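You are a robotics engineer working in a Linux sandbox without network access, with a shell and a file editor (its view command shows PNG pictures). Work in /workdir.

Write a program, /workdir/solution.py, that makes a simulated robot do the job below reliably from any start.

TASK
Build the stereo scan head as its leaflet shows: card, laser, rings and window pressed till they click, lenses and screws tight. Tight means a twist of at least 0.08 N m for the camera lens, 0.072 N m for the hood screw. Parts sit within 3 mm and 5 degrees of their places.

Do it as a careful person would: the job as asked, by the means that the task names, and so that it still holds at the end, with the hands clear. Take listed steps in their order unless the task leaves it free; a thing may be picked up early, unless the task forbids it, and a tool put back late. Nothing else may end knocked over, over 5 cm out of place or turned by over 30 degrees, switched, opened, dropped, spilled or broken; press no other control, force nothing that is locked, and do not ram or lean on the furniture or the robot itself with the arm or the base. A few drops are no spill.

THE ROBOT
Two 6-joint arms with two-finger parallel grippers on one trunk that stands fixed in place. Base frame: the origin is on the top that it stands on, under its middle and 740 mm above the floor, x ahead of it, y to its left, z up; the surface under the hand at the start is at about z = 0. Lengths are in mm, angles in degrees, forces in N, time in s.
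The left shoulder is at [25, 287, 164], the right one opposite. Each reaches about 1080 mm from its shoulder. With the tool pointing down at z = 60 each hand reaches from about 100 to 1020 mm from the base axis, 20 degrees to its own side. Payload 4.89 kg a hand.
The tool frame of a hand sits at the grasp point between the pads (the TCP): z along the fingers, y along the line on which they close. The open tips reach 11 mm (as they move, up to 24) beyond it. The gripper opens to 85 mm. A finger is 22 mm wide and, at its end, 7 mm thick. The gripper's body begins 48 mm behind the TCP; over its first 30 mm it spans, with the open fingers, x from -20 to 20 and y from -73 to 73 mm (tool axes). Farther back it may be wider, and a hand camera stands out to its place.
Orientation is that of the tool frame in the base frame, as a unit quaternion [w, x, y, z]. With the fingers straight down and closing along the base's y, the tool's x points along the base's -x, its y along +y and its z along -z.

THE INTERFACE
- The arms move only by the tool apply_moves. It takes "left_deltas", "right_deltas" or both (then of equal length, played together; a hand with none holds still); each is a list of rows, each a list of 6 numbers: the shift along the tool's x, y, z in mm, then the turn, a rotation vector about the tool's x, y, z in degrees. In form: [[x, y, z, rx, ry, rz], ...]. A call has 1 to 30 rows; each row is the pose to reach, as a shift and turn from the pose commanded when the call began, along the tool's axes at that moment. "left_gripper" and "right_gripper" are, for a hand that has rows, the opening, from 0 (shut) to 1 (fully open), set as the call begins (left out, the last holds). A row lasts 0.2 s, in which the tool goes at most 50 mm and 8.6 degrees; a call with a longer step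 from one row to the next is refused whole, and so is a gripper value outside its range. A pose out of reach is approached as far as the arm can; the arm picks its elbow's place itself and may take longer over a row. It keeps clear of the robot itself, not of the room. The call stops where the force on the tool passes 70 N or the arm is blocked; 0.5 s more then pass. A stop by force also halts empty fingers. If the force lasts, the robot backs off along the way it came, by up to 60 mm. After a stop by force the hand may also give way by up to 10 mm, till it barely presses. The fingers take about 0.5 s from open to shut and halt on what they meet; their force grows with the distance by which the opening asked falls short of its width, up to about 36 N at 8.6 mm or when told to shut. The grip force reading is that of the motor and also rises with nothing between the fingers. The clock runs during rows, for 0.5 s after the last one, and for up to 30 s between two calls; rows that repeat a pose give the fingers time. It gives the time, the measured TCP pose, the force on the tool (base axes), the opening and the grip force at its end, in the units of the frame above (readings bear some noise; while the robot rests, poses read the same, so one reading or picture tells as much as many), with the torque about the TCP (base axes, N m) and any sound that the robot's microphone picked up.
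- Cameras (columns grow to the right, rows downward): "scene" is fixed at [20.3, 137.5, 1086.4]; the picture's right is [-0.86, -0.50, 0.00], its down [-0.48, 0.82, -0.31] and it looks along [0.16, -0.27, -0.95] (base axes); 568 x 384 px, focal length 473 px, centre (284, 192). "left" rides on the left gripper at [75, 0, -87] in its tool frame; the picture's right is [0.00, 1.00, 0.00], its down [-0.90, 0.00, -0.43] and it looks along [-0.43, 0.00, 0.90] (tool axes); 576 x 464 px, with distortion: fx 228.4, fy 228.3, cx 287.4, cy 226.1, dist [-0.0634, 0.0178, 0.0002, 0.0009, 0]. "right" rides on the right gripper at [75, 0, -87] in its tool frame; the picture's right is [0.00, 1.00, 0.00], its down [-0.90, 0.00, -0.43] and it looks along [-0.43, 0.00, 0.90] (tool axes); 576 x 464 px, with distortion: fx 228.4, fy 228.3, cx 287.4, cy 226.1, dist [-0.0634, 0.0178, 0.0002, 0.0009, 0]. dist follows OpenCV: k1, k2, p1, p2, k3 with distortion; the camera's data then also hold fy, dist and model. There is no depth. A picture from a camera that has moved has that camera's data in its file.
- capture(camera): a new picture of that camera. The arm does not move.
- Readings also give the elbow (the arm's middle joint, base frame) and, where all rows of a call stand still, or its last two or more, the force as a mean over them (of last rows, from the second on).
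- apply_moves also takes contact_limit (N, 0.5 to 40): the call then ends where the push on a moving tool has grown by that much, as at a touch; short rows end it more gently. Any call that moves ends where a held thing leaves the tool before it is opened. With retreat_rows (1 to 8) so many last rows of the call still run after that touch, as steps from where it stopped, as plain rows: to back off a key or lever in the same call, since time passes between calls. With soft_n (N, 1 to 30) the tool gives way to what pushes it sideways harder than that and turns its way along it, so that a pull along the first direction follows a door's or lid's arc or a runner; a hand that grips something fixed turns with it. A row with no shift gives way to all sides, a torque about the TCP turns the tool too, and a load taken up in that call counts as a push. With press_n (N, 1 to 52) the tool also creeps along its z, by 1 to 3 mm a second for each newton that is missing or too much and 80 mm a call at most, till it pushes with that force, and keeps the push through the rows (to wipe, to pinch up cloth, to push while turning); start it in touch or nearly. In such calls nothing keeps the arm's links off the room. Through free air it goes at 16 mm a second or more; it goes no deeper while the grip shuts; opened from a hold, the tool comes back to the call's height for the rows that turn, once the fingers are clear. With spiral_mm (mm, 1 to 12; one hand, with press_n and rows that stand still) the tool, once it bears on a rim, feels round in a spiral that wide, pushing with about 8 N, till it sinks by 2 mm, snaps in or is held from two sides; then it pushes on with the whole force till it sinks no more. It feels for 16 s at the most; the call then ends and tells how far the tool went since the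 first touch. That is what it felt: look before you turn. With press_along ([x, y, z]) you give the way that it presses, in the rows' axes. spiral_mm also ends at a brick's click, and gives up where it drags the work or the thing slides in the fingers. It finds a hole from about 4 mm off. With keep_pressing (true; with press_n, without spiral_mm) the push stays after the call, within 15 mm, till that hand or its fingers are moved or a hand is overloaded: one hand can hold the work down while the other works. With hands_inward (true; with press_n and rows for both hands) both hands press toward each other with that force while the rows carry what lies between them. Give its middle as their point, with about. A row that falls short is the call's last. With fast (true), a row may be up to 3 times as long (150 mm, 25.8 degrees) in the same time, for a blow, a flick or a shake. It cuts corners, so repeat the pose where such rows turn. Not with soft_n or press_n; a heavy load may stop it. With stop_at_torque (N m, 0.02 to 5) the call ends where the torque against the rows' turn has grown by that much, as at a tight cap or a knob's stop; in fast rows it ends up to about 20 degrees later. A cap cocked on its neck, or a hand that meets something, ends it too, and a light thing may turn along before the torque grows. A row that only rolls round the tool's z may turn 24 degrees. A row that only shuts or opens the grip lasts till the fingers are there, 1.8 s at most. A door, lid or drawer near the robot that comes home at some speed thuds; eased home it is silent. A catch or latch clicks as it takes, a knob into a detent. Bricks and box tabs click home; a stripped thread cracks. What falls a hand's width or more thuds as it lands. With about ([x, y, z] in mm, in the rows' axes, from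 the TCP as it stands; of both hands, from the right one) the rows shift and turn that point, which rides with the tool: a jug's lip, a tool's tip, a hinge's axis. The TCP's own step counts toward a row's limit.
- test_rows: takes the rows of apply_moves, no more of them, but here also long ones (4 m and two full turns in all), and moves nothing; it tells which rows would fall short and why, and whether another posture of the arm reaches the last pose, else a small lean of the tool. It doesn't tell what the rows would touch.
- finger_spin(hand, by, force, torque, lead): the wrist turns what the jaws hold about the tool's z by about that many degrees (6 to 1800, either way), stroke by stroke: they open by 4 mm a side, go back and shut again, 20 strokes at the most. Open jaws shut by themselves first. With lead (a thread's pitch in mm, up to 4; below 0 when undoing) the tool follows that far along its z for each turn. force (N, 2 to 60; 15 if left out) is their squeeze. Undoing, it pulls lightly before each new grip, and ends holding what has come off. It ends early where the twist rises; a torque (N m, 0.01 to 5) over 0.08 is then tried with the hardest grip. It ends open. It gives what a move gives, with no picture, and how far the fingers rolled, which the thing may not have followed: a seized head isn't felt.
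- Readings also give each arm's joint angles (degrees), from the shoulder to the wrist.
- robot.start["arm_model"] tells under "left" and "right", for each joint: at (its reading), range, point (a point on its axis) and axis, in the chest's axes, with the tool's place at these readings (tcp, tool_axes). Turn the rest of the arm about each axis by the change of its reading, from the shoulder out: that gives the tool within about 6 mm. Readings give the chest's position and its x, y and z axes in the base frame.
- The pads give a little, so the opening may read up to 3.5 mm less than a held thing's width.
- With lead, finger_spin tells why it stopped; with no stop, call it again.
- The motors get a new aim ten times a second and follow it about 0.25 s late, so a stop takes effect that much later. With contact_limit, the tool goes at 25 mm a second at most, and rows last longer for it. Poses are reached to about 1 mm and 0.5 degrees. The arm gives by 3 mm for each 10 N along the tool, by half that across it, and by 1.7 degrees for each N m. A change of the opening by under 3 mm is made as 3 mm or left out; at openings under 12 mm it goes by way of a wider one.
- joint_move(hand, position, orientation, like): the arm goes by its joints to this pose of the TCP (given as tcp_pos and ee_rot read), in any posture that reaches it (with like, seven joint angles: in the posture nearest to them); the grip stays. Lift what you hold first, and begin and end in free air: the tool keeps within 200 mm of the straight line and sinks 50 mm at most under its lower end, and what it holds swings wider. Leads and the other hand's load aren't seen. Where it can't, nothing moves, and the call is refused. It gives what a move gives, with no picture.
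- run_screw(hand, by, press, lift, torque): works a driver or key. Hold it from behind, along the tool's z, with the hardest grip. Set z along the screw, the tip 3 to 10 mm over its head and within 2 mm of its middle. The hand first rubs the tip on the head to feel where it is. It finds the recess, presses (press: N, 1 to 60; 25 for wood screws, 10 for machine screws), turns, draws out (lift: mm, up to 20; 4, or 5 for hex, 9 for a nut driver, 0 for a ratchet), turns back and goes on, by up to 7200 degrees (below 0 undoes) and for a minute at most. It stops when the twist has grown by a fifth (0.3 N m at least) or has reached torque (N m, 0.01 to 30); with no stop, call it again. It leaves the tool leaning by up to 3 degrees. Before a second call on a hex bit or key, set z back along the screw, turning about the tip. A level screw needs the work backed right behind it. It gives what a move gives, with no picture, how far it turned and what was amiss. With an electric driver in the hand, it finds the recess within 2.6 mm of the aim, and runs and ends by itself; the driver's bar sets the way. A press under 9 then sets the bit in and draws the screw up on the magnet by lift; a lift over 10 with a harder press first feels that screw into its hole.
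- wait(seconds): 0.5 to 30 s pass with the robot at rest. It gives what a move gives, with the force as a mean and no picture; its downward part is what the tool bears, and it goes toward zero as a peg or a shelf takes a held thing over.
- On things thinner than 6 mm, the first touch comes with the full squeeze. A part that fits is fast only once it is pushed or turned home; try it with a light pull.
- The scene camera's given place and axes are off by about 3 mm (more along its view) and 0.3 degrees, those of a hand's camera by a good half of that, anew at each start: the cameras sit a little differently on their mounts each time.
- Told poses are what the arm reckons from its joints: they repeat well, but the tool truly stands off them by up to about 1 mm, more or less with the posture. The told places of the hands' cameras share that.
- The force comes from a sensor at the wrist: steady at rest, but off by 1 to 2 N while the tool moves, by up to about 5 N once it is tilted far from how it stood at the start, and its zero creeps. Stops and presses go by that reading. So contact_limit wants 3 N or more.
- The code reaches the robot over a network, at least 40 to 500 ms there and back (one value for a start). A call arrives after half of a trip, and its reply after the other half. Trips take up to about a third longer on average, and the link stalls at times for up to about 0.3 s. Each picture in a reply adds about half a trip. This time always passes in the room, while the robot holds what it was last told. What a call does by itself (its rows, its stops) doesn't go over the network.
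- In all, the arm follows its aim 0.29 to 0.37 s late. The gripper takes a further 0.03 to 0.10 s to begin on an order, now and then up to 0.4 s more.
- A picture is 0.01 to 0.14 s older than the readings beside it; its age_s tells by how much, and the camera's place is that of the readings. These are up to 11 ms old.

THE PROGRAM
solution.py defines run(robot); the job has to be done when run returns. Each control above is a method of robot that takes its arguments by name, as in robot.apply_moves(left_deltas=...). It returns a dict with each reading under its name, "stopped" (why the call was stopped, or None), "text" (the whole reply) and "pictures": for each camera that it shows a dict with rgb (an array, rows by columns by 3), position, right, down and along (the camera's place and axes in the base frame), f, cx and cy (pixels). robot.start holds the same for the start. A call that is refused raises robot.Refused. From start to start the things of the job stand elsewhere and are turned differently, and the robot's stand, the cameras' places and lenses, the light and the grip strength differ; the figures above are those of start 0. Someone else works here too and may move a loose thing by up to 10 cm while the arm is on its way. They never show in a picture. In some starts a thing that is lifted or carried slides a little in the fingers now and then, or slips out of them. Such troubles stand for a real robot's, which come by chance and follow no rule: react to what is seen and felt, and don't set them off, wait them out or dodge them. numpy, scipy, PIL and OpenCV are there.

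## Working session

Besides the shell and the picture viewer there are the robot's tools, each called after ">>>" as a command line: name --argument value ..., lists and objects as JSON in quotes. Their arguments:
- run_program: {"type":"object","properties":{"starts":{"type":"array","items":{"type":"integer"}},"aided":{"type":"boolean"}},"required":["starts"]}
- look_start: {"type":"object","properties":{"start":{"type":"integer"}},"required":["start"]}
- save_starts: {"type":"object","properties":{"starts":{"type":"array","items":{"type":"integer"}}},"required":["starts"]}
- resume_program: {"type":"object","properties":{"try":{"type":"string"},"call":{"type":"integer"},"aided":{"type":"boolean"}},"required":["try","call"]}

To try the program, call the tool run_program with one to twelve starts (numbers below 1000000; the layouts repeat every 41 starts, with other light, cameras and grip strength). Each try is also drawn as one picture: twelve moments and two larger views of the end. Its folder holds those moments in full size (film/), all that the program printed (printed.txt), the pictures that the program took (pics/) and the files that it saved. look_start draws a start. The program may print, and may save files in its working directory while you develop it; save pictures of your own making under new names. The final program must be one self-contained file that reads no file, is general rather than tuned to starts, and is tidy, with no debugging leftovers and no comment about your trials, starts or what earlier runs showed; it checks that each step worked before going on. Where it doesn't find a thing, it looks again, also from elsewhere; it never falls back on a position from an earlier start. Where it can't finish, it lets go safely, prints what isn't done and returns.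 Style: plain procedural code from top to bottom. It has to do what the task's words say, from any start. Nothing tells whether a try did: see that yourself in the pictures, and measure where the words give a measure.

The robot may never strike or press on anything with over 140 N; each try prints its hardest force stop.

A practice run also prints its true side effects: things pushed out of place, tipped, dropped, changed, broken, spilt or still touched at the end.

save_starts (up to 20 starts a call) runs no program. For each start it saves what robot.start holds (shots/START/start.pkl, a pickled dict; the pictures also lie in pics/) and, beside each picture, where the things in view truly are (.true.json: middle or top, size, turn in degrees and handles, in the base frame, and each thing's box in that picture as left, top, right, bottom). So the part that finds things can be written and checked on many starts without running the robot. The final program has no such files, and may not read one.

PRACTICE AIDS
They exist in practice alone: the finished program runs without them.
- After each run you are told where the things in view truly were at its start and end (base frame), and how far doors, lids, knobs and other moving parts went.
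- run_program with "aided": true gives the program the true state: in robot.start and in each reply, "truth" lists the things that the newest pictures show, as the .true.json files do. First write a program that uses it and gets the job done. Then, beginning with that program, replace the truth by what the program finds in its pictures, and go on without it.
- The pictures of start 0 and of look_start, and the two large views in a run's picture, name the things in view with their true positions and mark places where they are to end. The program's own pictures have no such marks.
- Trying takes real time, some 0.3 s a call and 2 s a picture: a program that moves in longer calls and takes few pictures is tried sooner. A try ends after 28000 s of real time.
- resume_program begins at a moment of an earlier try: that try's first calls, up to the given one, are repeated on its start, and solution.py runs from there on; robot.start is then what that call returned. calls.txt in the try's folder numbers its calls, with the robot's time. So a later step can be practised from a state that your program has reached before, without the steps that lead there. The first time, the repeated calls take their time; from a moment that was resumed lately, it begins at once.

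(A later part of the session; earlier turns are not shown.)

```bash
cd /workdir; pkill -f fuzz.py; cat src/a_geometry.py src/b_parts.py
```

```text
import itertools
import re

import cv2
import numpy as np
from scipy import ndimage
from scipy.spatial.transform import Rotation

HANDS = ("left", "right")
OTHER = {"left": "right", "right": "left"}
UP = np.array([0.0, 0.0, 1.0])


class Trouble(Exception):
    """A step did not work out."""


# ---------------------------------------------------------------- frames (4 x 4, mm and degrees)

def frame(position=(0, 0, 0), axes=np.eye(3)):
    result = np.eye(4)
    result[:3, :3] = axes
    result[:3, 3] = position
    return result


def shift(x=0.0, y=0.0, z=0.0):
    return frame((x, y, z))


def turn(x=0.0, y=0.0, z=0.0):
    return frame(axes=cv2.Rodrigues(np.radians([x, y, z]))[0])


def twist(six):
    return shift(*six[:3]) @ turn(*six[3:])


def untwist(pose):
    return np.r_[pose[:3, 3], Rotation.from_matrix(pose[:3, :3]).as_rotvec(degrees=True)]


def inverse(pose):
    return frame(-pose[:3, :3].T @ pose[:3, 3], pose[:3, :3].T)


def carry(pose, points):
    return np.asarray(points, float) @ pose[:3, :3].T + pose[:3, 3]


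def unit(vector):
    return vector / np.maximum(np.linalg.norm(vector, axis=-1, keepdims=True), 1e-9)


def heading(vector):
    return np.degrees(np.arctan2(vector[1], vector[0]))


def angle_between(a, b):
    return np.degrees(np.arccos(np.clip(unit(a) @ unit(b), -1, 1)))


def fingers_down(position, yaw):
    """Tool pose that points straight down; the hand camera looks along the heading yaw."""
    return shift(*position) @ turn(z=yaw) @ turn(y=180)


# ---------------------------------------------------------------- shapes

def block(length, width, z0, z1, colour=None, x=0.0, y=0.0, corner=0.5, edged=True):
    """A box standing on the part's x-y plane; edged tells whether its edges show clearly."""
    return {"middle": np.array([x, y, (z0 + z1) / 2]), "half": np.array([length, width, z1 - z0]) / 2,
            "corner": corner, "round": False, "colour": colour, "edged": edged}


def drum(diameter, z0, z1, colour=None, x=0.0, y=0.0, edged=True):
    return dict(block(diameter, diameter, z0, z1, colour, x, y, diameter / 2, edged), round=True)


def distance_to(solid, points):
    """Distance of points (in the solid's part frame) from the solid; below zero inside it."""
    offset = np.abs(points - solid["middle"])
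    if solid["round"]:
        offset = np.stack([np.hypot(offset[..., 0], offset[..., 1]), offset[..., 2]], -1) - solid["half"][1:]
    else:
        offset = offset - solid["half"]
    return np.linalg.norm(np.maximum(offset, 0), axis=-1) + np.minimum(offset.max(-1), 0)


def ray_span(solid, eye, points, shrink=0.15):
    """Where the rays from eye (0) through points (1) enter and leave the solid."""
    start, way, half = eye - solid["middle"], points - eye, solid["half"] - shrink
    way = np.where(np.abs(way) < 1e-9, 1e-9, way)
    a, b = (-half - start) / way, (half - start) / way
    enter, leave = np.minimum(a, b).max(1), np.maximum(a, b).min(1)
    if solid["round"]:
        square = (way[:, :2] ** 2).sum(1)
        nearest = -(way[:, :2] @ start[:2]) / square
        depth = nearest ** 2 - (start[:2] @ start[:2] - half[0] ** 2) / square
        root = np.sqrt(np.maximum(depth, 0))
        enter, leave = np.maximum(enter, nearest - root), np.minimum(leave, nearest + root)
    return enter, leave


def perimeter(solid, spacing):
    """Points round the solid's cross-section, with their outward normals."""
    corner = solid["corner"]
    core = solid["half"][:2] - corner
    count = max(int(np.ceil(corner * np.pi / 2 / spacing)), 3) if solid["round"] else 0
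    points, normals = [], []
    for quarter, signs in enumerate([(1, 1), (-1, 1), (-1, -1), (1, -1)]):
        for angle in (quarter + (np.arange(count) + 0.5) / max(count, 1)) * np.pi / 2:
            normals.append([np.cos(angle), np.sin(angle)])
            points.append(corner * np.array(normals[-1]))
        if not solid["round"]:
            normal = np.round([np.cos((quarter + 1) * np.pi / 2), np.sin((quarter + 1) * np.pi / 2)])
            first = core * signs + corner * normal
            last = 2 * (first @ normal) * normal - first
            steps = max(int(np.linalg.norm(last - first) / spacing), 1)
            for share in (np.arange(steps) + 1) / (steps + 1):
                normals.append(normal)
                points.append(first + share * (last - first))
    return np.array(points) + solid["middle"][:2], np.array(normals)


def outline(solid, eye, spacing):
    """Points on the solid's contour as seen from eye, with tangents and outward normals."""
    z0, z1 = solid["middle"][2] - solid["half"][2], solid["middle"][2] + solid["half"][2]
    flat, side = perimeter(solid, spacing)
    side = np.c_[side, np.zeros(len(side))]
    facing = ((eye[:2] - flat) * side[:, :2]).sum(1) > 0
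    points, tangents, normals = [], [], []
    for z, cap in ((z0, -UP), (z1, UP)):
        on = facing != ((eye[2] - z) * cap[2] > 0)
        points.append(np.c_[flat[on], np.full(on.sum(), z)])
        tangents.append(np.cross(UP, side[on]))
        normals.append(side[on] + cap)
    core = solid["half"][:2] - solid["corner"]
    pivots = solid["middle"][:2] + core * np.array([(1, 1), (-1, 1), (-1, -1), (1, -1)])
    ways = pivots - eye[:2]
    reach = np.linalg.norm(ways, axis=1)
    if facing.any() and reach.min() > solid["corner"]:
        ahead = unit(solid["middle"][:2] - eye[:2])
        angles = np.arctan2(ahead[0] * ways[:, 1] - ahead[1] * ways[:, 0], ways @ ahead)
        steps = max(int((z1 - z0) / spacing), 1)
        heights = z0 + (z1 - z0) * (np.arange(steps) + 1) / (steps + 1)
        for sign in (1, -1):
            graze = sign * angles + np.arcsin(solid["corner"] / reach)
            angle = np.arctan2(ahead[1], ahead[0]) + sign * (graze.max() + np.pi / 2)
            normal = np.array([np.cos(angle), np.sin(angle), 0])
            foot = pivots[graze.argmax()] + solid["corner"] * normal[:2]
            points.append(np.c_[np.tile(foot, (steps, 1)), heights])
            tangents.append(np.tile(UP, (steps, 1)))
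            normals.append(np.tile(normal, (steps, 1)))
    return np.vstack(points), np.vstack(tangents), np.vstack(normals)


def rim(solid, eye, spacing):
    """The edge of the solid's top face (a pocket's mouth, a print), where it faces the eye."""
    z = solid["middle"][2] + solid["half"][2]
    flat, side = perimeter(solid, spacing)
    points, side = np.c_[flat, np.full(len(flat), z)], np.c_[side, np.zeros(len(side))]
    on = unit(eye - points)[:, 2] * np.sign(solid["half"][2]) > 0.25
    return points[on], np.cross(UP, side[on]), side[on]


# ---------------------------------------------------------------- the gripper

def tip_reach(opening):
    """How far the finger tips stand beyond the TCP at this opening."""
    return np.sqrt(57.5 ** 2 - (opening / 2 - 5.7) ** 2) - 33.0


def gripper_solids(opening):
    tip, half = tip_reach(opening), opening / 2
    solids = [block(40, 80, -80, -46)]
    for side in (1, -1):
        solids += [block(22, 8, tip - 38, tip, y=side * (half + 4)),
                   block(22, 14, tip - 38, tip - 5, y=side * (half + 7)),
                   block(36, 34 + 0.3 * half, -80, tip - 40, y=side * (0.85 * half + 14))]
    return solids


def gripper_balls(opening):
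    """The hand as balls (x, y, z, radius) in its tool frame."""
    tip, half = tip_reach(opening), opening / 2
    knuckle = np.array([58.0, -62 - 0.27 * opening])
    joint = np.array([half + 20, tip - 48])
    balls = [(0, 0, -150, 40), (0, 0, -122, 40), (0, 0, -72, 26), (0, 24, -82, 24), (0, -24, -82, 24),
             (80, 0, -99, 21), (55, 0, -112, 12), (-45, 0, -112, 21), (-45, 0, -94, 21)]
    for side in (1, -1):
        for x in (-7.5, 0, 7.5):
            balls.append((x, side * (half + 3.7), tip - 3.7, 3.7))
        for x, back in itertools.product((-4.5, 4.5), (12, 22, 32)):
            balls.append((x, side * (half + 7.2), tip - back, 7.2))
        for x in (-8, 8):
            balls += [(x, side * (half + 8), tip - 47, 11), (x, side * (half / 2 + 10), tip / 2 - 58, 11)]
        for share in (0, 0.5, 1):
            y, z = joint + share * (knuckle - joint)
            balls.append((0, side * y, z, 12))
    return np.array(balls, float)


# ---------------------------------------------------------------- the things of the job
# A part's frame has its origin under its middle, and z up as it sits in the finished head.

DECK, LEDGE, HOOD_TOP, BOSS_TOP = 14.0, 6.0, 43.3, 49.2
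ROOF = LEDGE + HOOD_TOP
CAMERA_X, SCREW_X, SINK_AT, LASER_AT, SLOT_Y = 68.0, 104.0, (-22.0, -8.0), (20.0, -4.0), 19.3


def lying(height, middle, tilt=90.0, spin=0.0):
    return shift(z=height) @ turn(y=tilt) @ turn(z=spin) @ shift(z=-middle)


def toppled(height):
    return shift(z=height) @ turn(x=180)


# solids: the body; marks: holes and prints on top faces or, upended, on undersides; rests: the ways it may
# lie on the bench, the usual one first; key: a colour blob that gives it away (colour, height, radius), or a
# pair of such blobs (and their distance); count: how many the job has.
MODELS = {
    "chassis": {
        "solids": [block(234, 58, 0, LEDGE, "grey", corner=5), block(224, 50, LEDGE, DECK, "grey", edged=False),
                   *[drum(10.5, DECK, 46, "yellow", side * SCREW_X) for side in (1, -1)]],
        "marks": [*[block(29.8, 29.8, 0, DECK, "shade", side * CAMERA_X) for side in (1, -1)],
                  block(25.8, 25.8, 0, DECK, "shade", *SINK_AT), drum(20.8, 0, DECK, "shade", *LASER_AT),
                  block(80.8, 2.3, 0, DECK, "shade", 0, SLOT_Y),
                  *[drum(5, 0, 46, "shade", side * SCREW_X) for side in (1, -1)]],
        "rests": [shift()], "key": ("yellow", 34, 5, 2 * SCREW_X), "body": "grey", "count": 1, "views": (6,),
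        "by edges": 0.85},
    "hood": {
        "solids": [block(234, 58, 0, HOOD_TOP, "light", corner=2),
                   drum(19.5, HOOD_TOP, BOSS_TOP, None, *LASER_AT, edged=False),
                   *[drum(35, HOOD_TOP, BOSS_TOP, None, side * CAMERA_X, edged=False) for side in (1, -1)]],
        "marks": [*[block(1.9, 24, 0, HOOD_TOP, "shade", -34 + 4.8 * i, -8, 0.1) for i in range(6)],
                  *[drum(5.4, 0, HOOD_TOP, "shade", side * SCREW_X) for side in (1, -1)],
                  *[drum(29.2, 0, BOSS_TOP, "hole", side * CAMERA_X) for side in (1, -1)],
                  drum(14.6, 0, BOSS_TOP, "hole", *LASER_AT),
                  block(229, 53, HOOD_TOP, 0, "shade"), block(229, 53, HOOD_TOP, 0, "metal", edged=False)],
        "rests": [shift(), *[shift(z=29) @ turn(x=roll) @ shift(z=-HOOD_TOP / 2) for roll in (90, -90)],
                  toppled(BOSS_TOP)],
        "key": ("hole", 46, 11, 2 * CAMERA_X), "body": None, "count": 1, "views": (6,), "patches": 1.25},
    "holder": {
        "solids": [block(110, 90, 0, 16, "slate", corner=7)],
        "marks": [drum(5.4, 0, 16, "shade", side * 28, 22.4) for side in (1, -1)],
        "rests": [shift()], "key": ("slate", 14, 36), "body": "slate", "count": 1, "period": 180},
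    "card": {
        "solids": [block(79.5, 1.6, 0, 37.4, "green", corner=0.1), block(25.8, 4, 12.5, 34.5, "metal", 0, -2.8),
                   block(75, 1.8, 1.2, 7.2, "yellow", corner=0.1, edged=False),
                   *[block(13, 1.4, 15.5, 26.5, "shade", side * 28, -1.5, 0.1) for side in (1, -1)]],
        "rests": [shift(z=4), lying(0.8, 18.7, spin=-90), lying(4.8, 18.7, spin=90)],
        "key": ("green", 5, 28), "body": "green", "count": 1, "sure": 0.45, "views": (6, 170)},
    "sink": {
        "solids": [block(25, 25, 0, 34.2, "copper", corner=0.2)],
        "rests": [shift(), lying(12.5, 17), lying(12.5, 17, spin=90), toppled(34.2)],
        "key": ("copper", 14, 12), "body": "copper", "count": 1, "period": 180},
    "laser": {
        "solids": [drum(19.8, 0, 22, "blue"), drum(20.2, 22, 30, "yellow"), drum(19.8, 30, 38, "blue"),
                   drum(12.2, 38, 41.8, None, edged=False)],
        "rests": [lying(10, 19), shift(), toppled(41.8)],
        "key": ("blue", 10, 13), "body": "blue", "count": 1, "period": 0},
    "module": {
        "solids": [block(28.6, 28.6, 0, 30.5, "red", corner=2), drum(25.3, 30.5, 35.5, "steel")],
        "marks": [drum(17.6, 0, 35.5, "shade")],
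        "rests": [shift(), lying(14.3, 15), toppled(35.5)], "key": ("red", 14, 14), "body": "red",
        "count": 2, "period": 90, "shaded below": 5},
    "screw": {
        "solids": [drum(5, 0, 22, "steel"), drum(9, 22, 26, "steel")],
        "rests": [lying(3.6, 15, 83.8), shift(), toppled(26)],
        "key": ("steel", 3.5, 6), "body": "steel", "count": 2, "period": 0, "on bare bench": 0.8},
    "lens": {
        "solids": [drum(16, 0, 5.5, "metal", edged=False), drum(23.5, 5.5, 23.6, "dark"),
                   drum(25.4, 19.3, 21.6, "metal"), drum(27.2, 23.6, 41, "dark")],
        "rests": [lying(13.2, 23, 87), shift(), toppled(41)],
        "key": ("dark", 13, 13), "body": "dark", "count": 2, "period": 0},
    "ring": {
        "solids": [drum(52, 0, 11.8, "dark")],
        "marks": [drum(35.5, 0, 11.8, "open"), drum(35.5, 11.8, 0, "open")],
        "rests": [shift(), toppled(11.8), lying(26, 5.9)],
        "key": ("dark", 8, 26), "body": "dark", "count": 2, "period": 0},
    "window": {
        "solids": [drum(26, 0, 15.4, "blue")],
        "marks": [drum(18, 0, 15.4, "shade"), drum(21, 15.4, 0, "shade")],
        "rests": [shift(), lying(13, 7.7), toppled(15.4)],
        "key": ("blue", 9, 12), "body": "blue", "count": 1, "period": 0},
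    "driver": {
        "solids": [drum(16, 0, 105, edged=False),       # the shaft, with a margin in which no screw is looked for
                   drum(25, 105, 128, "copper"), drum(31, 128, 188, "dark"), drum(31, 188, 200, "copper")],
        "rests": [lying(14.5, 155, 86)], "key": ("copper", 14, 10, 78), "body": "dark", "count": 1},
}


def circle(radius, z):
    angles = np.linspace(0, 2 * np.pi, 30)
    return np.c_[radius * np.cos(angles), radius * np.sin(angles), np.full(30, z)]


# Where the edges alone do not tell a thing's way up: lines on it along which its tone varies (fins, lamps),
# each with the normal of its face, and by how much the tone may vary on a plain face.
PATTERNS = {"sink": ([*[(np.linspace((-9, y, 34), (9, y, 34), 11), UP) for y in (-5, 5)],
                      *[(np.linspace((-9, 12.5 * side, z), (9, 12.5 * side, z), 11), (0, side, 0))
                        for side in (1, -1) for z in (20, 27)]], 0.1),
            "ring": ([(circle(22, 11.8), UP)], 0.35)}


def middle_of(model):
    """The middle of the thing's main body, on its own z axis."""
    return UP * np.average([solid["middle"][2] for solid in model["solids"]],
                           weights=[solid["half"].prod() for solid in model["solids"]])


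def settled(kind, pose):
    """Of the poses in which such a thing can lie on the bare bench, the nearest to this one."""
    model = MODELS[kind]
    rests = [rest @ turn(z=spin) for rest in model["rests"] for spin in range(0, 360, model.get("period", 360) or 5)]
    rest = max(rests, key=lambda rest: rest[2, :3] @ pose[2, :3])
    swing = pose[:3, :3] @ rest[:3, :3].T
    level = turn(z=heading((swing[0, 0] + swing[1, 1], swing[1, 0] - swing[0, 1]))) @ rest
    return shift(*(carry(pose, middle_of(model)) - carry(level, middle_of(model)))[:2]) @ level


def off_rest(thing):
    """By how much a thing is tilted (degrees) and raised (mm) from the nearest way of lying on the bench."""
    level, middle = settled(thing["kind"], thing["pose"]), middle_of(MODELS[thing["kind"]])
    return np.array([angle_between(level[2, :3], thing["pose"][2, :3]), carry(thing["pose"] - level, middle)[2]])


def balls_of(model):
    """A carried thing as balls (x, y, z, radius) in its own frame."""
    balls = []
    for solid in model["solids"]:
        radius = min(solid["half"].min(), 8.0) if not solid["round"] else min(solid["half"].min(), 14.0)
        room = solid["half"] - radius
        spots = [np.linspace(-r, r, int(np.ceil(2 * r / max(2 * radius, 14))) + 1) for r in room]
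        for spot in itertools.product(*spots):
            across = np.hypot(spot[0], spot[1])
            scale = min(1.0, room[0] / across) if solid["round"] and across else 1.0
            balls.append([*(solid["middle"] + np.array(spot) * (scale, scale, 1)), radius])
    return np.array(balls)
```

```bash
cd /workdir; cat src/h_grips.py src/i_handling.py
```

```text
# ---------------------------------------------------------------- choosing grips

# How a part is held for fitting: the height of the finger tips on it, its width between them, how far that
# lies off its middle, and the step between the headings of the hand that suit it.
GRIPS = {"chassis": (7, 50, 0, 180), "card": (17, 5.6, -2, 180), "sink": (16, 25, 0, 90), "laser": (20, 20, 0, 15),
         "module": (14, 28.6, 0, 90), "hood": (18, 58, 0, 180), "screw": (21, 9, 0, 15), "lens": (27, 27, 0, 15),
         "ring": (1.5, 52, 0, 15), "window": (3, 26, 0, 15)}
# How a lying part is held across its axis: where along it, its width there, and the tips' height over the bench.
SIDE_GRIPS = {"laser": (4, 20, 4), "lens": (10, 24.8, 5), "screw": (5, 4, 0), "sink": (8, 25, 4),
              "module": (8, 28.6, 4), "window": (7, 26, 4), "ring": (6, 52, 17)}
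# How the card is held when it lies flat: where (x, z), the fingers' line (from its x), the width and the awkwardness.
CARD_GRIPS = {"chips down": [*[(x, 18.7, 90, 37.4, 4 * (x == 0)) for x in (28, -28, 0)],
                             *[(0, z, 0, 79.5, 2) for z in (10, 27)]],
              "chips up": [(0, 11, 0, 25.8, 0), (0, 23.5, 90, 22, 8)]}
STANDING = ("sink", "module", "hood", "ring", "window")     # the parts that usually stand upright on the bench
STAND_OFF = 50.0


def height_of(kind):
    return max(solid["middle"][2] + solid["half"][2] for solid in MODELS[kind]["solids"])


def top_grip(kind, yaw, along=0.0):
    """The tool's pose, in the part's frame, that holds it for fitting."""
    tip, width, offset, _ = GRIPS[kind]
    return shift(along, offset, tip + tip_reach(width)) @ turn(z=yaw) @ turn(y=180)


def pinch(point, yaw, width, lean, bite):
    """A leaning tool pose whose lowest finger corners are bite below the point that they pinch."""
    slope, side = np.tan(np.radians(abs(lean))) + 1e-6, np.sign(lean)
    offset = (min(bite / slope, 22 * np.hypot(1, slope) - bite * slope) - bite * slope) / 2
    corner = fingers_down(point - bite * UP, yaw) @ shift(x=-side * offset) @ turn(y=lean)
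    return corner @ shift(side * 11, 0, -tip_reach(width))


def holds_on(kind, pose):
    """Where the fingers can pinch a thing that lies on the bench: point, heading, width, bite and awkwardness."""
    tip, width, offset, step = GRIPS[kind]
    length = height_of(kind)
    turns = [heading(pose[:3, 0]) + yaw for yaw in range(0, 360, step)]
    if pose[2, 2] > 0.9:
        bite = min(8.0, (length - tip) / 2)
        return [(carry(pose, (along, offset, tip + bite)), yaw, width, bite, abs(along) / 10)
                for along in ((0, -35, 35) if kind in ("hood", "chassis") else (0,)) for yaw in turns]
    if kind == "hood":
        rise, width = (9, width) if pose[2, 2] < -0.9 else (22, HOOD_TOP)
        return [(carry(pose, (along, 0, HOOD_TOP / 2)) + rise * UP, yaw, width, 8.0, abs(along) / 10)
                for along in (0, -35, 35) for yaw in turns]
    if kind == "card":
        face, depth, bite = ("chips down", 0.0, 3.8) if pose[2, 1] > 0 else ("chips up", -3.8, 2.0)
        return [(carry(pose, (x, depth, z)), yaw + line + 90, width, bite, awkward)
                for x, z, line, width, awkward in CARD_GRIPS[face] for yaw in turns]
    along, width, tip = SIDE_GRIPS[kind]
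    if pose[2, 2] < -0.9:
        return [(carry(pose, (0, 0, min(length / 2, 10))), yaw, width, 4.0, 0) for yaw in turns]
    point, middle, yaw = carry(pose, (0, 0, along)), carry(pose, (0, 0, length / 2)), heading(pose[:3, 2])
    across = [(point, yaw + flip, width, point[2] - tip, flip / 60) for flip in (0, 180)]
    lengthwise = [(middle, yaw + flip, length, middle[2] - min(tip, 2), 16) for flip in (90, 270)]
    return across if kind == "screw" else across + lengthwise


def bench_grips(thing):
    """The ways to take hold of a thing as it lies: the tool's pose, the width, and how awkward that is."""
    level = settled(thing["kind"], thing["pose"])
    holds, tilt = holds_on(thing["kind"], level), thing["pose"] @ inverse(level)
    slanting = itertools.product((-20, 20, -40, 40), holds[::3 if len(holds) > 12 else 1])
    best = 40 * (level[2, 2] < -0.9)     # the hands cannot meet head on, so what is upside down is taken aslant
    grips = [(pinch(point, yaw, width, lean, bite), width,
              awkward + (abs(lean) != best) * 3 + abs(abs(lean) - best) / 6)
             for lean, (point, yaw, width, bite, awkward) in [*[(0, hold) for hold in holds], *slanting]]
    if thing["kind"] == "screw" and abs(level[2, 2]) < 0.9:
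        head, yaw = carry(level, (0, 0, 24)), heading(level[:3, 2])
        grips[:0] = [(pinch(head, yaw + flip, 9, lean, head[2]), 9, 0) for flip, lean in ((0, 45), (180, -45))]
    return [(tilt @ pose, width, awkward + 8 * abs((tilt @ pose)[2, 1])) for pose, width, awkward in grips
            if lowest_tip(tilt @ pose, width) > -1.5]


def lowest_tip(pose, width):
    """The height of the lowest corner of the finger tips."""
    return (pose @ shift(z=tip_reach(width)))[2, 3] - abs(pose[2, 0]) * 11 - abs(pose[2, 1]) * (width / 2 + 7)


def comfort(hand, pose):
    """From 0 at a joint's limit to 1 where all joints are well inside their ranges."""
    posture = solve_arm(hand, pose)
    return ramp(np.minimum(posture - JOINT_LOW, JOINT_HIGH - posture).min(), 0, 20)


def overview(pose):
    """From -1 to 1: how much of the head the camera of a tool in this pose has before it."""
    return np.clip((head_pose()[:2, 3] - pose[:2, 3]) @ pose[:2, 0] / 60, -1, 1)


def fitting_poses(hand, kind, seat, grasp):
    """Merits and tool poses, the best first, in which the hand can set a part, held like this, into its seat."""
    options = []
    if grasp[2, 2] > (-0.7 if kind == "screw" else -0.9):
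        return options
    lowest = 14 if kind == "screw" else 1.5     # a screw drops the rest of the way
    for yaw in range(0, 360, MODELS[kind].get("period", 360) or 15):
        pose = head_pose() @ seat @ turn(z=yaw) @ inverse(grasp)
        free = room(hand, [shift(z=rise) @ pose for rise in (lowest, 25, STAND_OFF + 30)], GRIPS[kind][1] + 6)
        if free > 0.3:
            options.append((min(free, 8) + 3 * comfort(hand, shift(z=lowest) @ pose) + 2 * overview(pose), pose))
    return sorted(options, key=lambda option: -option[0])


def turning_room(hand, kind, seat):
    """How far the hand can roll either way round a threaded part in its seat, and its pose midway."""
    rolls, free = np.arange(-160, 161, 5), True
    started = [thing for thing in things if thing["state"] == "started"]
    for rise in (STAND_OFF + 30, 25, 1.5):
        postures = [solve_arm(hand, shift(z=rise) @ head_pose() @ seat @ top_grip(kind, yaw)) for yaw in (0, 180)]
        postures = np.array([np.r_[posture[:5], roll] for posture in postures if posture is not None for roll in rolls])
        if not len(postures):
            return 0, head_pose() @ seat @ top_grip(kind, 0)
        free &= clearance(hand, postures[:len(rolls)], GRIPS[kind][1] + 11, None, started, None) > 0.3
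    halves = np.minimum(5 * ndimage.distance_transform_edt(np.r_[0, free, 0])[1:-1] - 5, 35 if kind == "screw" else 90)
    poses = shift(z=-rise) @ place_arm(hand, postures[:len(rolls)])[0]
    return max(zip(halves, poses), key=lambda option: option[0] + 3 * overview(option[1]))


def can_fit(hand, kind, seat):
    return any(fitting_poses(hand, kind, seat, inverse(top_grip(kind, yaw))) for yaw in (0, 90, 180, 270)
               if yaw % GRIPS[kind][3] == 0 and yaw < max(MODELS[kind].get("period", 360), 1))


def grasp_of(thing, pose):
    """The thing's pose in the frame of a tool that takes it at pose; a round thing counts as squarely held."""
    grasp = inverse(pose) @ thing["pose"]
    if MODELS[thing["kind"]].get("period") == 0 and grasp[2, 2] < -0.9:
        grasp = grasp @ turn(z=heading(grasp[1, :3]) - 90)
    return grasp


def misses_with(hand, grasp):
    """How often this hand has failed with about this grasp, either way round."""
    changes = [tried @ inverse(grasp) for side, tried in bench["misses"] if side == hand]
    return sum(np.abs(np.diag(change)).min() > 0.98 and np.linalg.norm(change[:3, 3]) < 10 for change in changes)


def ways_to_take(thing, seat=None):
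    """The free grips on a thing, the best first. Those that lead to its seat sooner count for more."""
    kind, ways, fits = thing["kind"], [], {}
    tilt, rise = off_rest(thing)
    able = {hand: seat is not None and tilt < 5 and can_fit(hand, kind, seat) for hand in HANDS}
    for hand, (pose, width, awkward) in itertools.product(HANDS, bench_grips(thing)):
        if solve_arm(hand, pose) is None or awkward > 5 and any(way["direct"] for way in ways):
            continue
        grasp = grasp_of(thing, pose)
        path = [pose @ shift(z=-back) for back in (3.5 * (rise > 1), 12, 25, STAND_OFF)]
        for margin in (16, 8):
            free = room(hand, path, min(width + margin, 85), skip=[thing])
            if free > 1.5:
                break
        if free <= 1.5:
            continue
        if rise > 1:
            free = min(free, room(hand, path[:1], width, skip=[thing]))
        merit = min(free, 8) + margin / 2 - awkward + 3 * comfort(hand, pose) - 14 * misses_with(hand, grasp)
        merit -= np.abs(solve_arm(hand, pose) - joints(hand)).max() / 90
        key = (hand, *np.round(grasp[:3].ravel(), 1) + 0.0)
        if able[hand] and (grasp[2, 2] < -0.99 or awkward == 0) and key not in fits:
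            fits[key] = fitting_poses(hand, kind, seat, grasp)
        passable = (able[OTHER[hand]] or able[hand] and kind in STANDING) and thing["pose"][2, 2] < 0.9 and awkward < 4
        merit += 30 + fits[key][0][0] if fits.get(key) else 15 * passable
        ways.append({"merit": merit, "hand": hand, "pose": pose, "width": width, "opening": min(width + margin, 85),
                     "direct": bool(fits.get(key)), "ready": bool(fits.get(key)) or passable})
    return sorted(ways, key=lambda way: -way["merit"])


def rough_ways(thing):
    """Slanting, off-centre grips that get a thing out of a tight spot, the best first."""
    dice, level, ways = np.random.default_rng(0), settled(thing["kind"], thing["pose"]), []
    holds, tilt = holds_on(thing["kind"], level), thing["pose"] @ inverse(level)
    swivel = 0 if thing["kind"] in ("chassis", "hood", "card") else 35
    for hand in HANDS * 400:
        point, yaw, width, bite, _ = holds[dice.integers(len(holds))]
        skew, lean, aside = dice.uniform(-1, 1, 3) * (swivel, 45, 8)
        pose = tilt @ pinch(carry(shift(*point) @ turn(z=yaw + skew), (aside, 0, 0)), yaw + skew, width, lean, bite)
        wide = min(width / np.cos(np.radians(skew)) + 22 * np.tan(np.radians(abs(skew))) + 8, 85)
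        if lowest_tip(pose, width) > -3 and room(hand, [pose @ shift(z=-STAND_OFF)], wide) > 3:
            free = room(hand, [pose @ shift(z=-back) for back in (0, 12, 25)], wide, skip=[thing])
            swung = tilt @ shift(*point) @ turn(z=skew) @ shift(*-point) @ level
            merit = 2 * min(free, 5) - abs(skew) / 12 - abs(lean) / 15 - abs(aside) / 3
            merit -= 14 * misses_with(hand, grasp_of(thing, pose))
            if free > -4:
                ways.append({"merit": merit, "hand": hand, "pose": pose, "width": width, "opening": wide,
                             "swung": swung})
    return sorted(ways, key=lambda way: -way["merit"])


def free_spots(near):
    """Points on the middle of the bench, those with most room round them and nearest to a point first."""
    spots = np.mgrid[160:501:20, -600:-19:20, 0:1].reshape(3, -1).T + (0.0, bench["tape"], 0.0)
    free = np.minimum(clutter_distance(spots + 8 * UP), distance_from(screens_of(standing()), spots + 8 * UP))
    merit = np.minimum(free, 60) - np.linalg.norm(spots[:, :2] - near[:2], axis=1) / 12
    return spots[np.argsort(-merit)]


def meeting(giver, seat):
    """Poses in which the giver shows its load and the other hand takes it for fitting, or None."""
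    thing, taker = held[giver], OTHER[giver]
    kind, side, best = thing["kind"], 1 if taker == "left" else -1, (-np.inf, None)
    width, mine = GRIPS[kind][1] + 14, gripper_balls(thing["width"] + 12)
    grips = []
    for yaw, along in itertools.product(range(0, 360, max(GRIPS[kind][3], 90)), (-48, 48) if kind == "hood" else (0,)):
        yaw += heading(thing["grasp"][1, :3]) * (GRIPS[kind][3] < 90)
        grip = shift(z=7 * (kind == "card")) @ top_grip(kind, yaw, along)
        theirs = gripper_balls(width)
        apart = gaps(carry(thing["grasp"] @ grip, theirs[:, :3]), theirs[:, 3], mine[:, :3], mine[:, 3])
        crossed = abs((thing["grasp"] @ grip)[1, 1]) < 0.5      # crossed fingers would skew a screw
        if apart > 1.5 and (kind == "hood" or crossed != (kind == "screw")):
            if kind in STANDING or fitting_poses(taker, kind, seat, inverse(grip)):
                grips.append(grip)
    for spot, height in itertools.product(free_spots(MIDDLE + (0, 80, 0))[:40:8], (100, 140, 190)):
        for swing, rise, spin, grip in itertools.product((0, -30, 30, -60, 60), (45, 20, 0), range(0, 360, 45), grips):
            part = shift(*spot + height * UP) @ turn(z=side * 90 + swing) @ turn(y=90 - rise) @ turn(z=spin)
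            shown, taking = part @ inverse(thing["grasp"]), part @ grip
            shown_back, taking_back = shown @ shift(z=-STAND_OFF), taking @ shift(z=-STAND_OFF)
            postures = [*map(solve_arm, (giver, taker) * 2, (shown, taking, shown_back, taking_back))]
            if any(posture is None for posture in postures):
                continue
            merit = 10 * min(comfort(giver, shown), comfort(taker, taking)) - 6 * max(shown[2, 2], taking[2, 2])
            merit -= (np.abs(postures[0] - joints(giver)).max() + abs(postures[1][5])) / 90
            merit += 4 * side * (shown[1, 2] - taking[1, 2])        # each wrist stays on its own side
            if merit > best[0] and room(giver, [shown, shown_back], thing["width"] + 12, thing) > 18:
                arms = [arm_balls(hand, posture, 40) for hand, posture in zip((giver, taker), postures)]
                apart = min(gaps(one[0][:, :one[2]], one[1][:one[2]], two[0][0], two[1])[0]
                            for one, two in (arms, arms[::-1]))
                if apart > 30 and room(taker, [taking, taking_back], width) > 18:
                    best = (merit, (shown, grip))
        if best[1]:
            break
    return best[1]


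# ---------------------------------------------------------------- taking things and putting them down

def look_closely(thing, shot):
    """Correct a loose thing's pose from a close picture. Tells whether it is there.

    Where it has been doubted before and then seen again from other sides, a faint likeness is enough.
    """
    kind, pose = thing["kind"], thing["pose"]
    model, others = MODELS[kind], standing(thing)
    middle, guesses, trust = carry(pose, middle_of(model)), [pose], 0.12
    if "holder" in thing:
        found = cards_in_holder([shot]) if look_closely(thing["holder"], shot) else [{"score": 0}]
        trust = 0.02
    elif off_rest(thing).max() > 1:
        found = [judge(model, pose, [shot], screens_of(others), tipping=0.2, amid=True)]
    else:
        if kind in ("chassis", "hood", "holder"):
            guesses = [pose @ shift(x=along) @ turn(z=flip) for along in (0, -5, 5) for flip in (0, 180)]
        elif abs(pose[2, 2]) < 0.9:
            guesses.append(shift(*middle) @ turn(z=180) @ shift(*-middle) @ pose)
        found = [judge(model, guess, [shot], screens_of(others), amid="stray" in thing) for guess in guesses]
        if kind not in ("chassis", "hood", "holder"):
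            rest = min(model["rests"], key=lambda rest: np.linalg.norm(rest[2, :3] - pose[2, :3]))
            found += sightings(kind, [shot], zone_round(middle, 45), [rest], others)
            trust = 0.08 if "stray" in thing or kind == "screw" else 0.02
    best = max(found, key=lambda sighting: sighting["score"] + trust * (sighting is found[0]))
    note("close", kind, np.array([sighting["score"] for sighting in found]), best.get("alike"), untwist(inverse(pose) @ best.get("pose", pose)))
    if best["score"] < model.get("sure", 0.6) - 0.1:
        return found[0]["score"] > 0.27 and mirages_at(thing) > 0
    locate(thing, best["pose"], [shot])
    return True


def shut_on(robot, hand, width, leeway=2.0):
    """Close the fingers. Tells whether they met something of that width."""
    set_grip(robot, hand, 0)
    if opening(hand) > width + 2:
        play(robot, hand, [aim[hand]] * 2)
    return max(0.95 * width - leeway, 2) < opening(hand) < width + leeway


def release(robot, hand, margin):
    """Open the fingers by a margin. Returns the thing they held, with its last pose."""
    thing = held[hand]
    thing.update(pose=pose_of(thing), state="loose")
    held[hand] = None
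    set_grip(robot, hand, opening(hand) + margin)
    return thing


def approach(robot, thing, seat):
    """Bring a hand over a thing and look at it. Returns the way to take it, or None if it isn't there."""
    for attempt in range(4):
        ways = ways_to_take(thing, seat) or rough_ways(thing)
        if not ways:
            raise Trouble(f"there is no room to take the {thing['kind']}")
        way = ways[0]
        if attempt:
            near = [other for other in ways
                    if other["hand"] == hand and other["merit"] > way["merit"] - 6 * attempt ** 3
                    and np.abs(untwist(inverse(hover) @ other["pose"]) - (0, 0, STAND_OFF, 0, 0, 0)).max() < 9]
            if near:
                return near[0]
        hand, hover = way["hand"], way["pose"] @ shift(z=-STAND_OFF)
        note("way", thing["kind"], hand, way["merit"], way.get("direct", "rough"), way["opening"], angle_between(hover[:3, 2], -UP))
        set_grip(robot, hand, way["opening"])
        try:
            travel(robot, hand, hover)
        except Trouble:
            bench["misses"].append((hand, grasp_of(thing, way["pose"])))
            raise
        if not look_closely(thing, snap(robot, hand)):
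            return None
    raise Trouble(f"the {thing['kind']} does not keep still")


def pinch_up(robot, hand, way):
    """Shut the fingers on a thing; where they ride up on a thin one, open and shut them again."""
    level = tool(hand)[2, 3]
    for allowed in (0.25, 0.25, 0.55):
        if not shut_on(robot, hand, way["width"], 6 if "swung" in way else 2):
            return False
        note("rose", tool(hand)[2, 3] - level)
        if way["width"] > 10 or tool(hand)[2, 3] < level + allowed:
            return True
        set_grip(robot, hand, way["width"] + 7)
        glide(robot, hand, shift(z=level - aim[hand][2, 3]) @ aim[hand], 20)
    return False


def take(robot, thing, way):
    """Lower the hand over a thing, grip it and lift it. After a rough grip it has to be put down and taken afresh."""
    hand, pose, (tilt, rise) = way["hand"], way["pose"], off_rest(thing)
    # Beside a flat thing the tips feel for the ground.
    flat = thing["kind"] in ("screw", "card") and abs(thing["pose"][2, 2]) < 0.5 and tilt < 5
    rough = "swung" in way or tilt >= 5 or rise > 1 and not flat
    if abs(opening(hand) - way["opening"]) > 3:
        set_grip(robot, hand, way["opening"])
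    glide(robot, hand, pose @ shift(z=-STAND_OFF + 8))
    glide(robot, hand, pose @ shift(z=-8), 40, contact_limit=5)
    if np.linalg.norm(tool(hand)[:3, 3] - pose[:3, 3]) < 10:
        over = shift(z=3) @ pose
        play(robot, hand, [*straight(aim[hand], over, 20), over,
                           *straight(over, shift(z=-4 if flat else -0.3) @ pose, 7)], contact_limit=3)
    sweep = tip_reach(way["width"]) - tip_reach(way["opening"])     # the tips advance as they shut
    if flat and sweep > 1:
        glide(robot, hand, shift(z=sweep) @ aim[hand], 20)
    short = tool(hand)[2, 3] - pose[2, 3]
    note("short", short, untwist(inverse(pose) @ tool(hand)))
    if short > 2.5 or not pinch_up(robot, hand, way):
        set_grip(robot, hand, way["opening"])
        glide(robot, hand, pose @ shift(z=-STAND_OFF), 60)
        bench["misses"].append((hand, grasp_of(thing, pose)))
        if mirages_at(thing):
            mistrust(thing)
        raise Trouble(f"the {hand} hand missed the {thing['kind']}")
    reached = shift(z=-short * flat) @ tool(hand)
    thing.update(pose=way.get("swung", thing["pose"]), misfit=rough or thing.get("misfit"))
    thing.update(grasp=grasp_of(thing, pose @ shift(*(inverse(pose) @ reached)[:3, 3] * (1, 0, 1))),
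                 ground=settled(thing["kind"], pose @ grasp_of(thing, pose)), state="held", width=opening(hand))
    for key in ("holder", "stray"):
        thing.pop(key, None)
    held[hand] = thing
    glide(robot, hand, shift(z=4) @ pose @ shift(z=-STAND_OFF), 60)


def fetch(robot, thing, seat=None):
    """Pick a loose thing up, or else find out where it has gone."""
    if thing.get("astray") or thing.get("glimpsed"):
        seek(robot, thing)
    elif (way := approach(robot, thing, seat)) is not None:
        take(robot, thing, way)
    else:
        try:
            seek(robot, thing)
        finally:
            mistrust(thing)


def lay_down(robot, hand, pose):
    """Set the thing in this hand down on the bench, at pose."""
    thing = held[hand]
    goal = pose @ inverse(thing["grasp"])
    travel(robot, hand, shift(z=STAND_OFF + 5) @ goal)
    glide(robot, hand, shift(z=14) @ goal, 60, contact_limit=5)
    glide(robot, hand, shift(z=-2) @ goal, 12, contact_limit=3)
    release(robot, hand, 14)
    thing.update(pose=pose, misfit=False)
    bench["upset"].add(thing["kind"])
    glide(robot, hand, aim[hand] @ shift(z=-STAND_OFF), 60)


def places_for(hand, near=None):
    """Free poses on the bench for the thing in this hand, lying as it last did; those near a point, or it, first."""
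    thing = held[hand]
    middle = carry(thing["ground"], middle_of(MODELS[thing["kind"]])) * (1, 1, 0)
    spots = free_spots(middle if near is None else near)[:160]
    for spot, swing in itertools.product(spots, (0, -30, 30, -60, 60, -90, 90, 180)):
        pose = shift(*spot) @ turn(z=swing) @ shift(*-middle) @ thing["ground"]
        goal = pose @ inverse(thing["grasp"])
        if room(hand, [goal, goal @ shift(z=-STAND_OFF), shift(z=STAND_OFF) @ goal], thing["width"] + 14) > 4:
            balls = balls_of(MODELS[thing["kind"]])
            points = carry(pose, balls[:, :3])
            free = np.minimum(clutter_distance(points), distance_from(screens_of(standing()), points))
            if (free - balls[:, 3]).min() > 10:
                yield pose


def put_aside(robot, hand, suits=lambda pose: True):
    """Put the thing in this hand down, if possible in a pose that suits: close by, or else where both hands reach."""
    close, central = (itertools.islice(places_for(hand, near), 80) for near in (None, MIDDLE))
    places = itertools.chain(filter(suits, itertools.chain(close, central)), places_for(hand, MIDDLE), places_for(hand))
    pose = next(places, None)
    if pose is None:
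        raise Trouble(f"there is no free place for the {held[hand]['kind']}")
    lay_down(robot, hand, pose)


def hand_over(robot, giver, shown, grip):
    """Pass the thing to the other hand, which takes it by its top. One that had toppled is then stood up for a look."""
    thing, taker = held[giver], OTHER[giver]
    width = GRIPS[thing["kind"]][1]
    set_grip(robot, taker, width + 14)
    thing["misfit"] = True
    waiting = {giver: shown, taker: shown @ thing["grasp"] @ grip @ shift(z=-STAND_OFF)}
    for first in (giver, taker):
        travel(robot, first, waiting[first])
        if go_to(robot, OTHER[first], solve_arm(OTHER[first], waiting[OTHER[first]])):
            break
    else:
        raise Trouble("the hands find no way to meet")
    pose = pose_of(thing) @ grip
    glide(robot, taker, pose @ shift(z=-22), 80)
    glide(robot, taker, pose, 25, contact_limit=5)
    note("handover", untwist(inverse(pose) @ tool(taker)))
    if np.linalg.norm(tool(taker)[:3, 3] - pose[:3, 3]) > 2.5 or not shut_on(robot, taker, width):
        set_grip(robot, taker, width + 14)
        glide(robot, taker, pose @ shift(z=-STAND_OFF), 80)
        raise Trouble(f"the {taker} hand missed the {thing['kind']}")
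    lag = (inverse(tool(taker)) @ pose_of(thing) @ grip)[:3, 3] * (1, 0, 1)
    release(robot, giver, 12)
    held[taker] = thing
    thing.update(state="held", width=opening(taker), ground=shift(*pose[:2, 3]), misfit=thing["kind"] in STANDING,
                 grasp=shift(*lag) @ grasp_of(dict(thing, pose=inverse(grip)), shift()))
    glide(robot, giver, aim[giver] @ shift(z=-STAND_OFF), 60)
```

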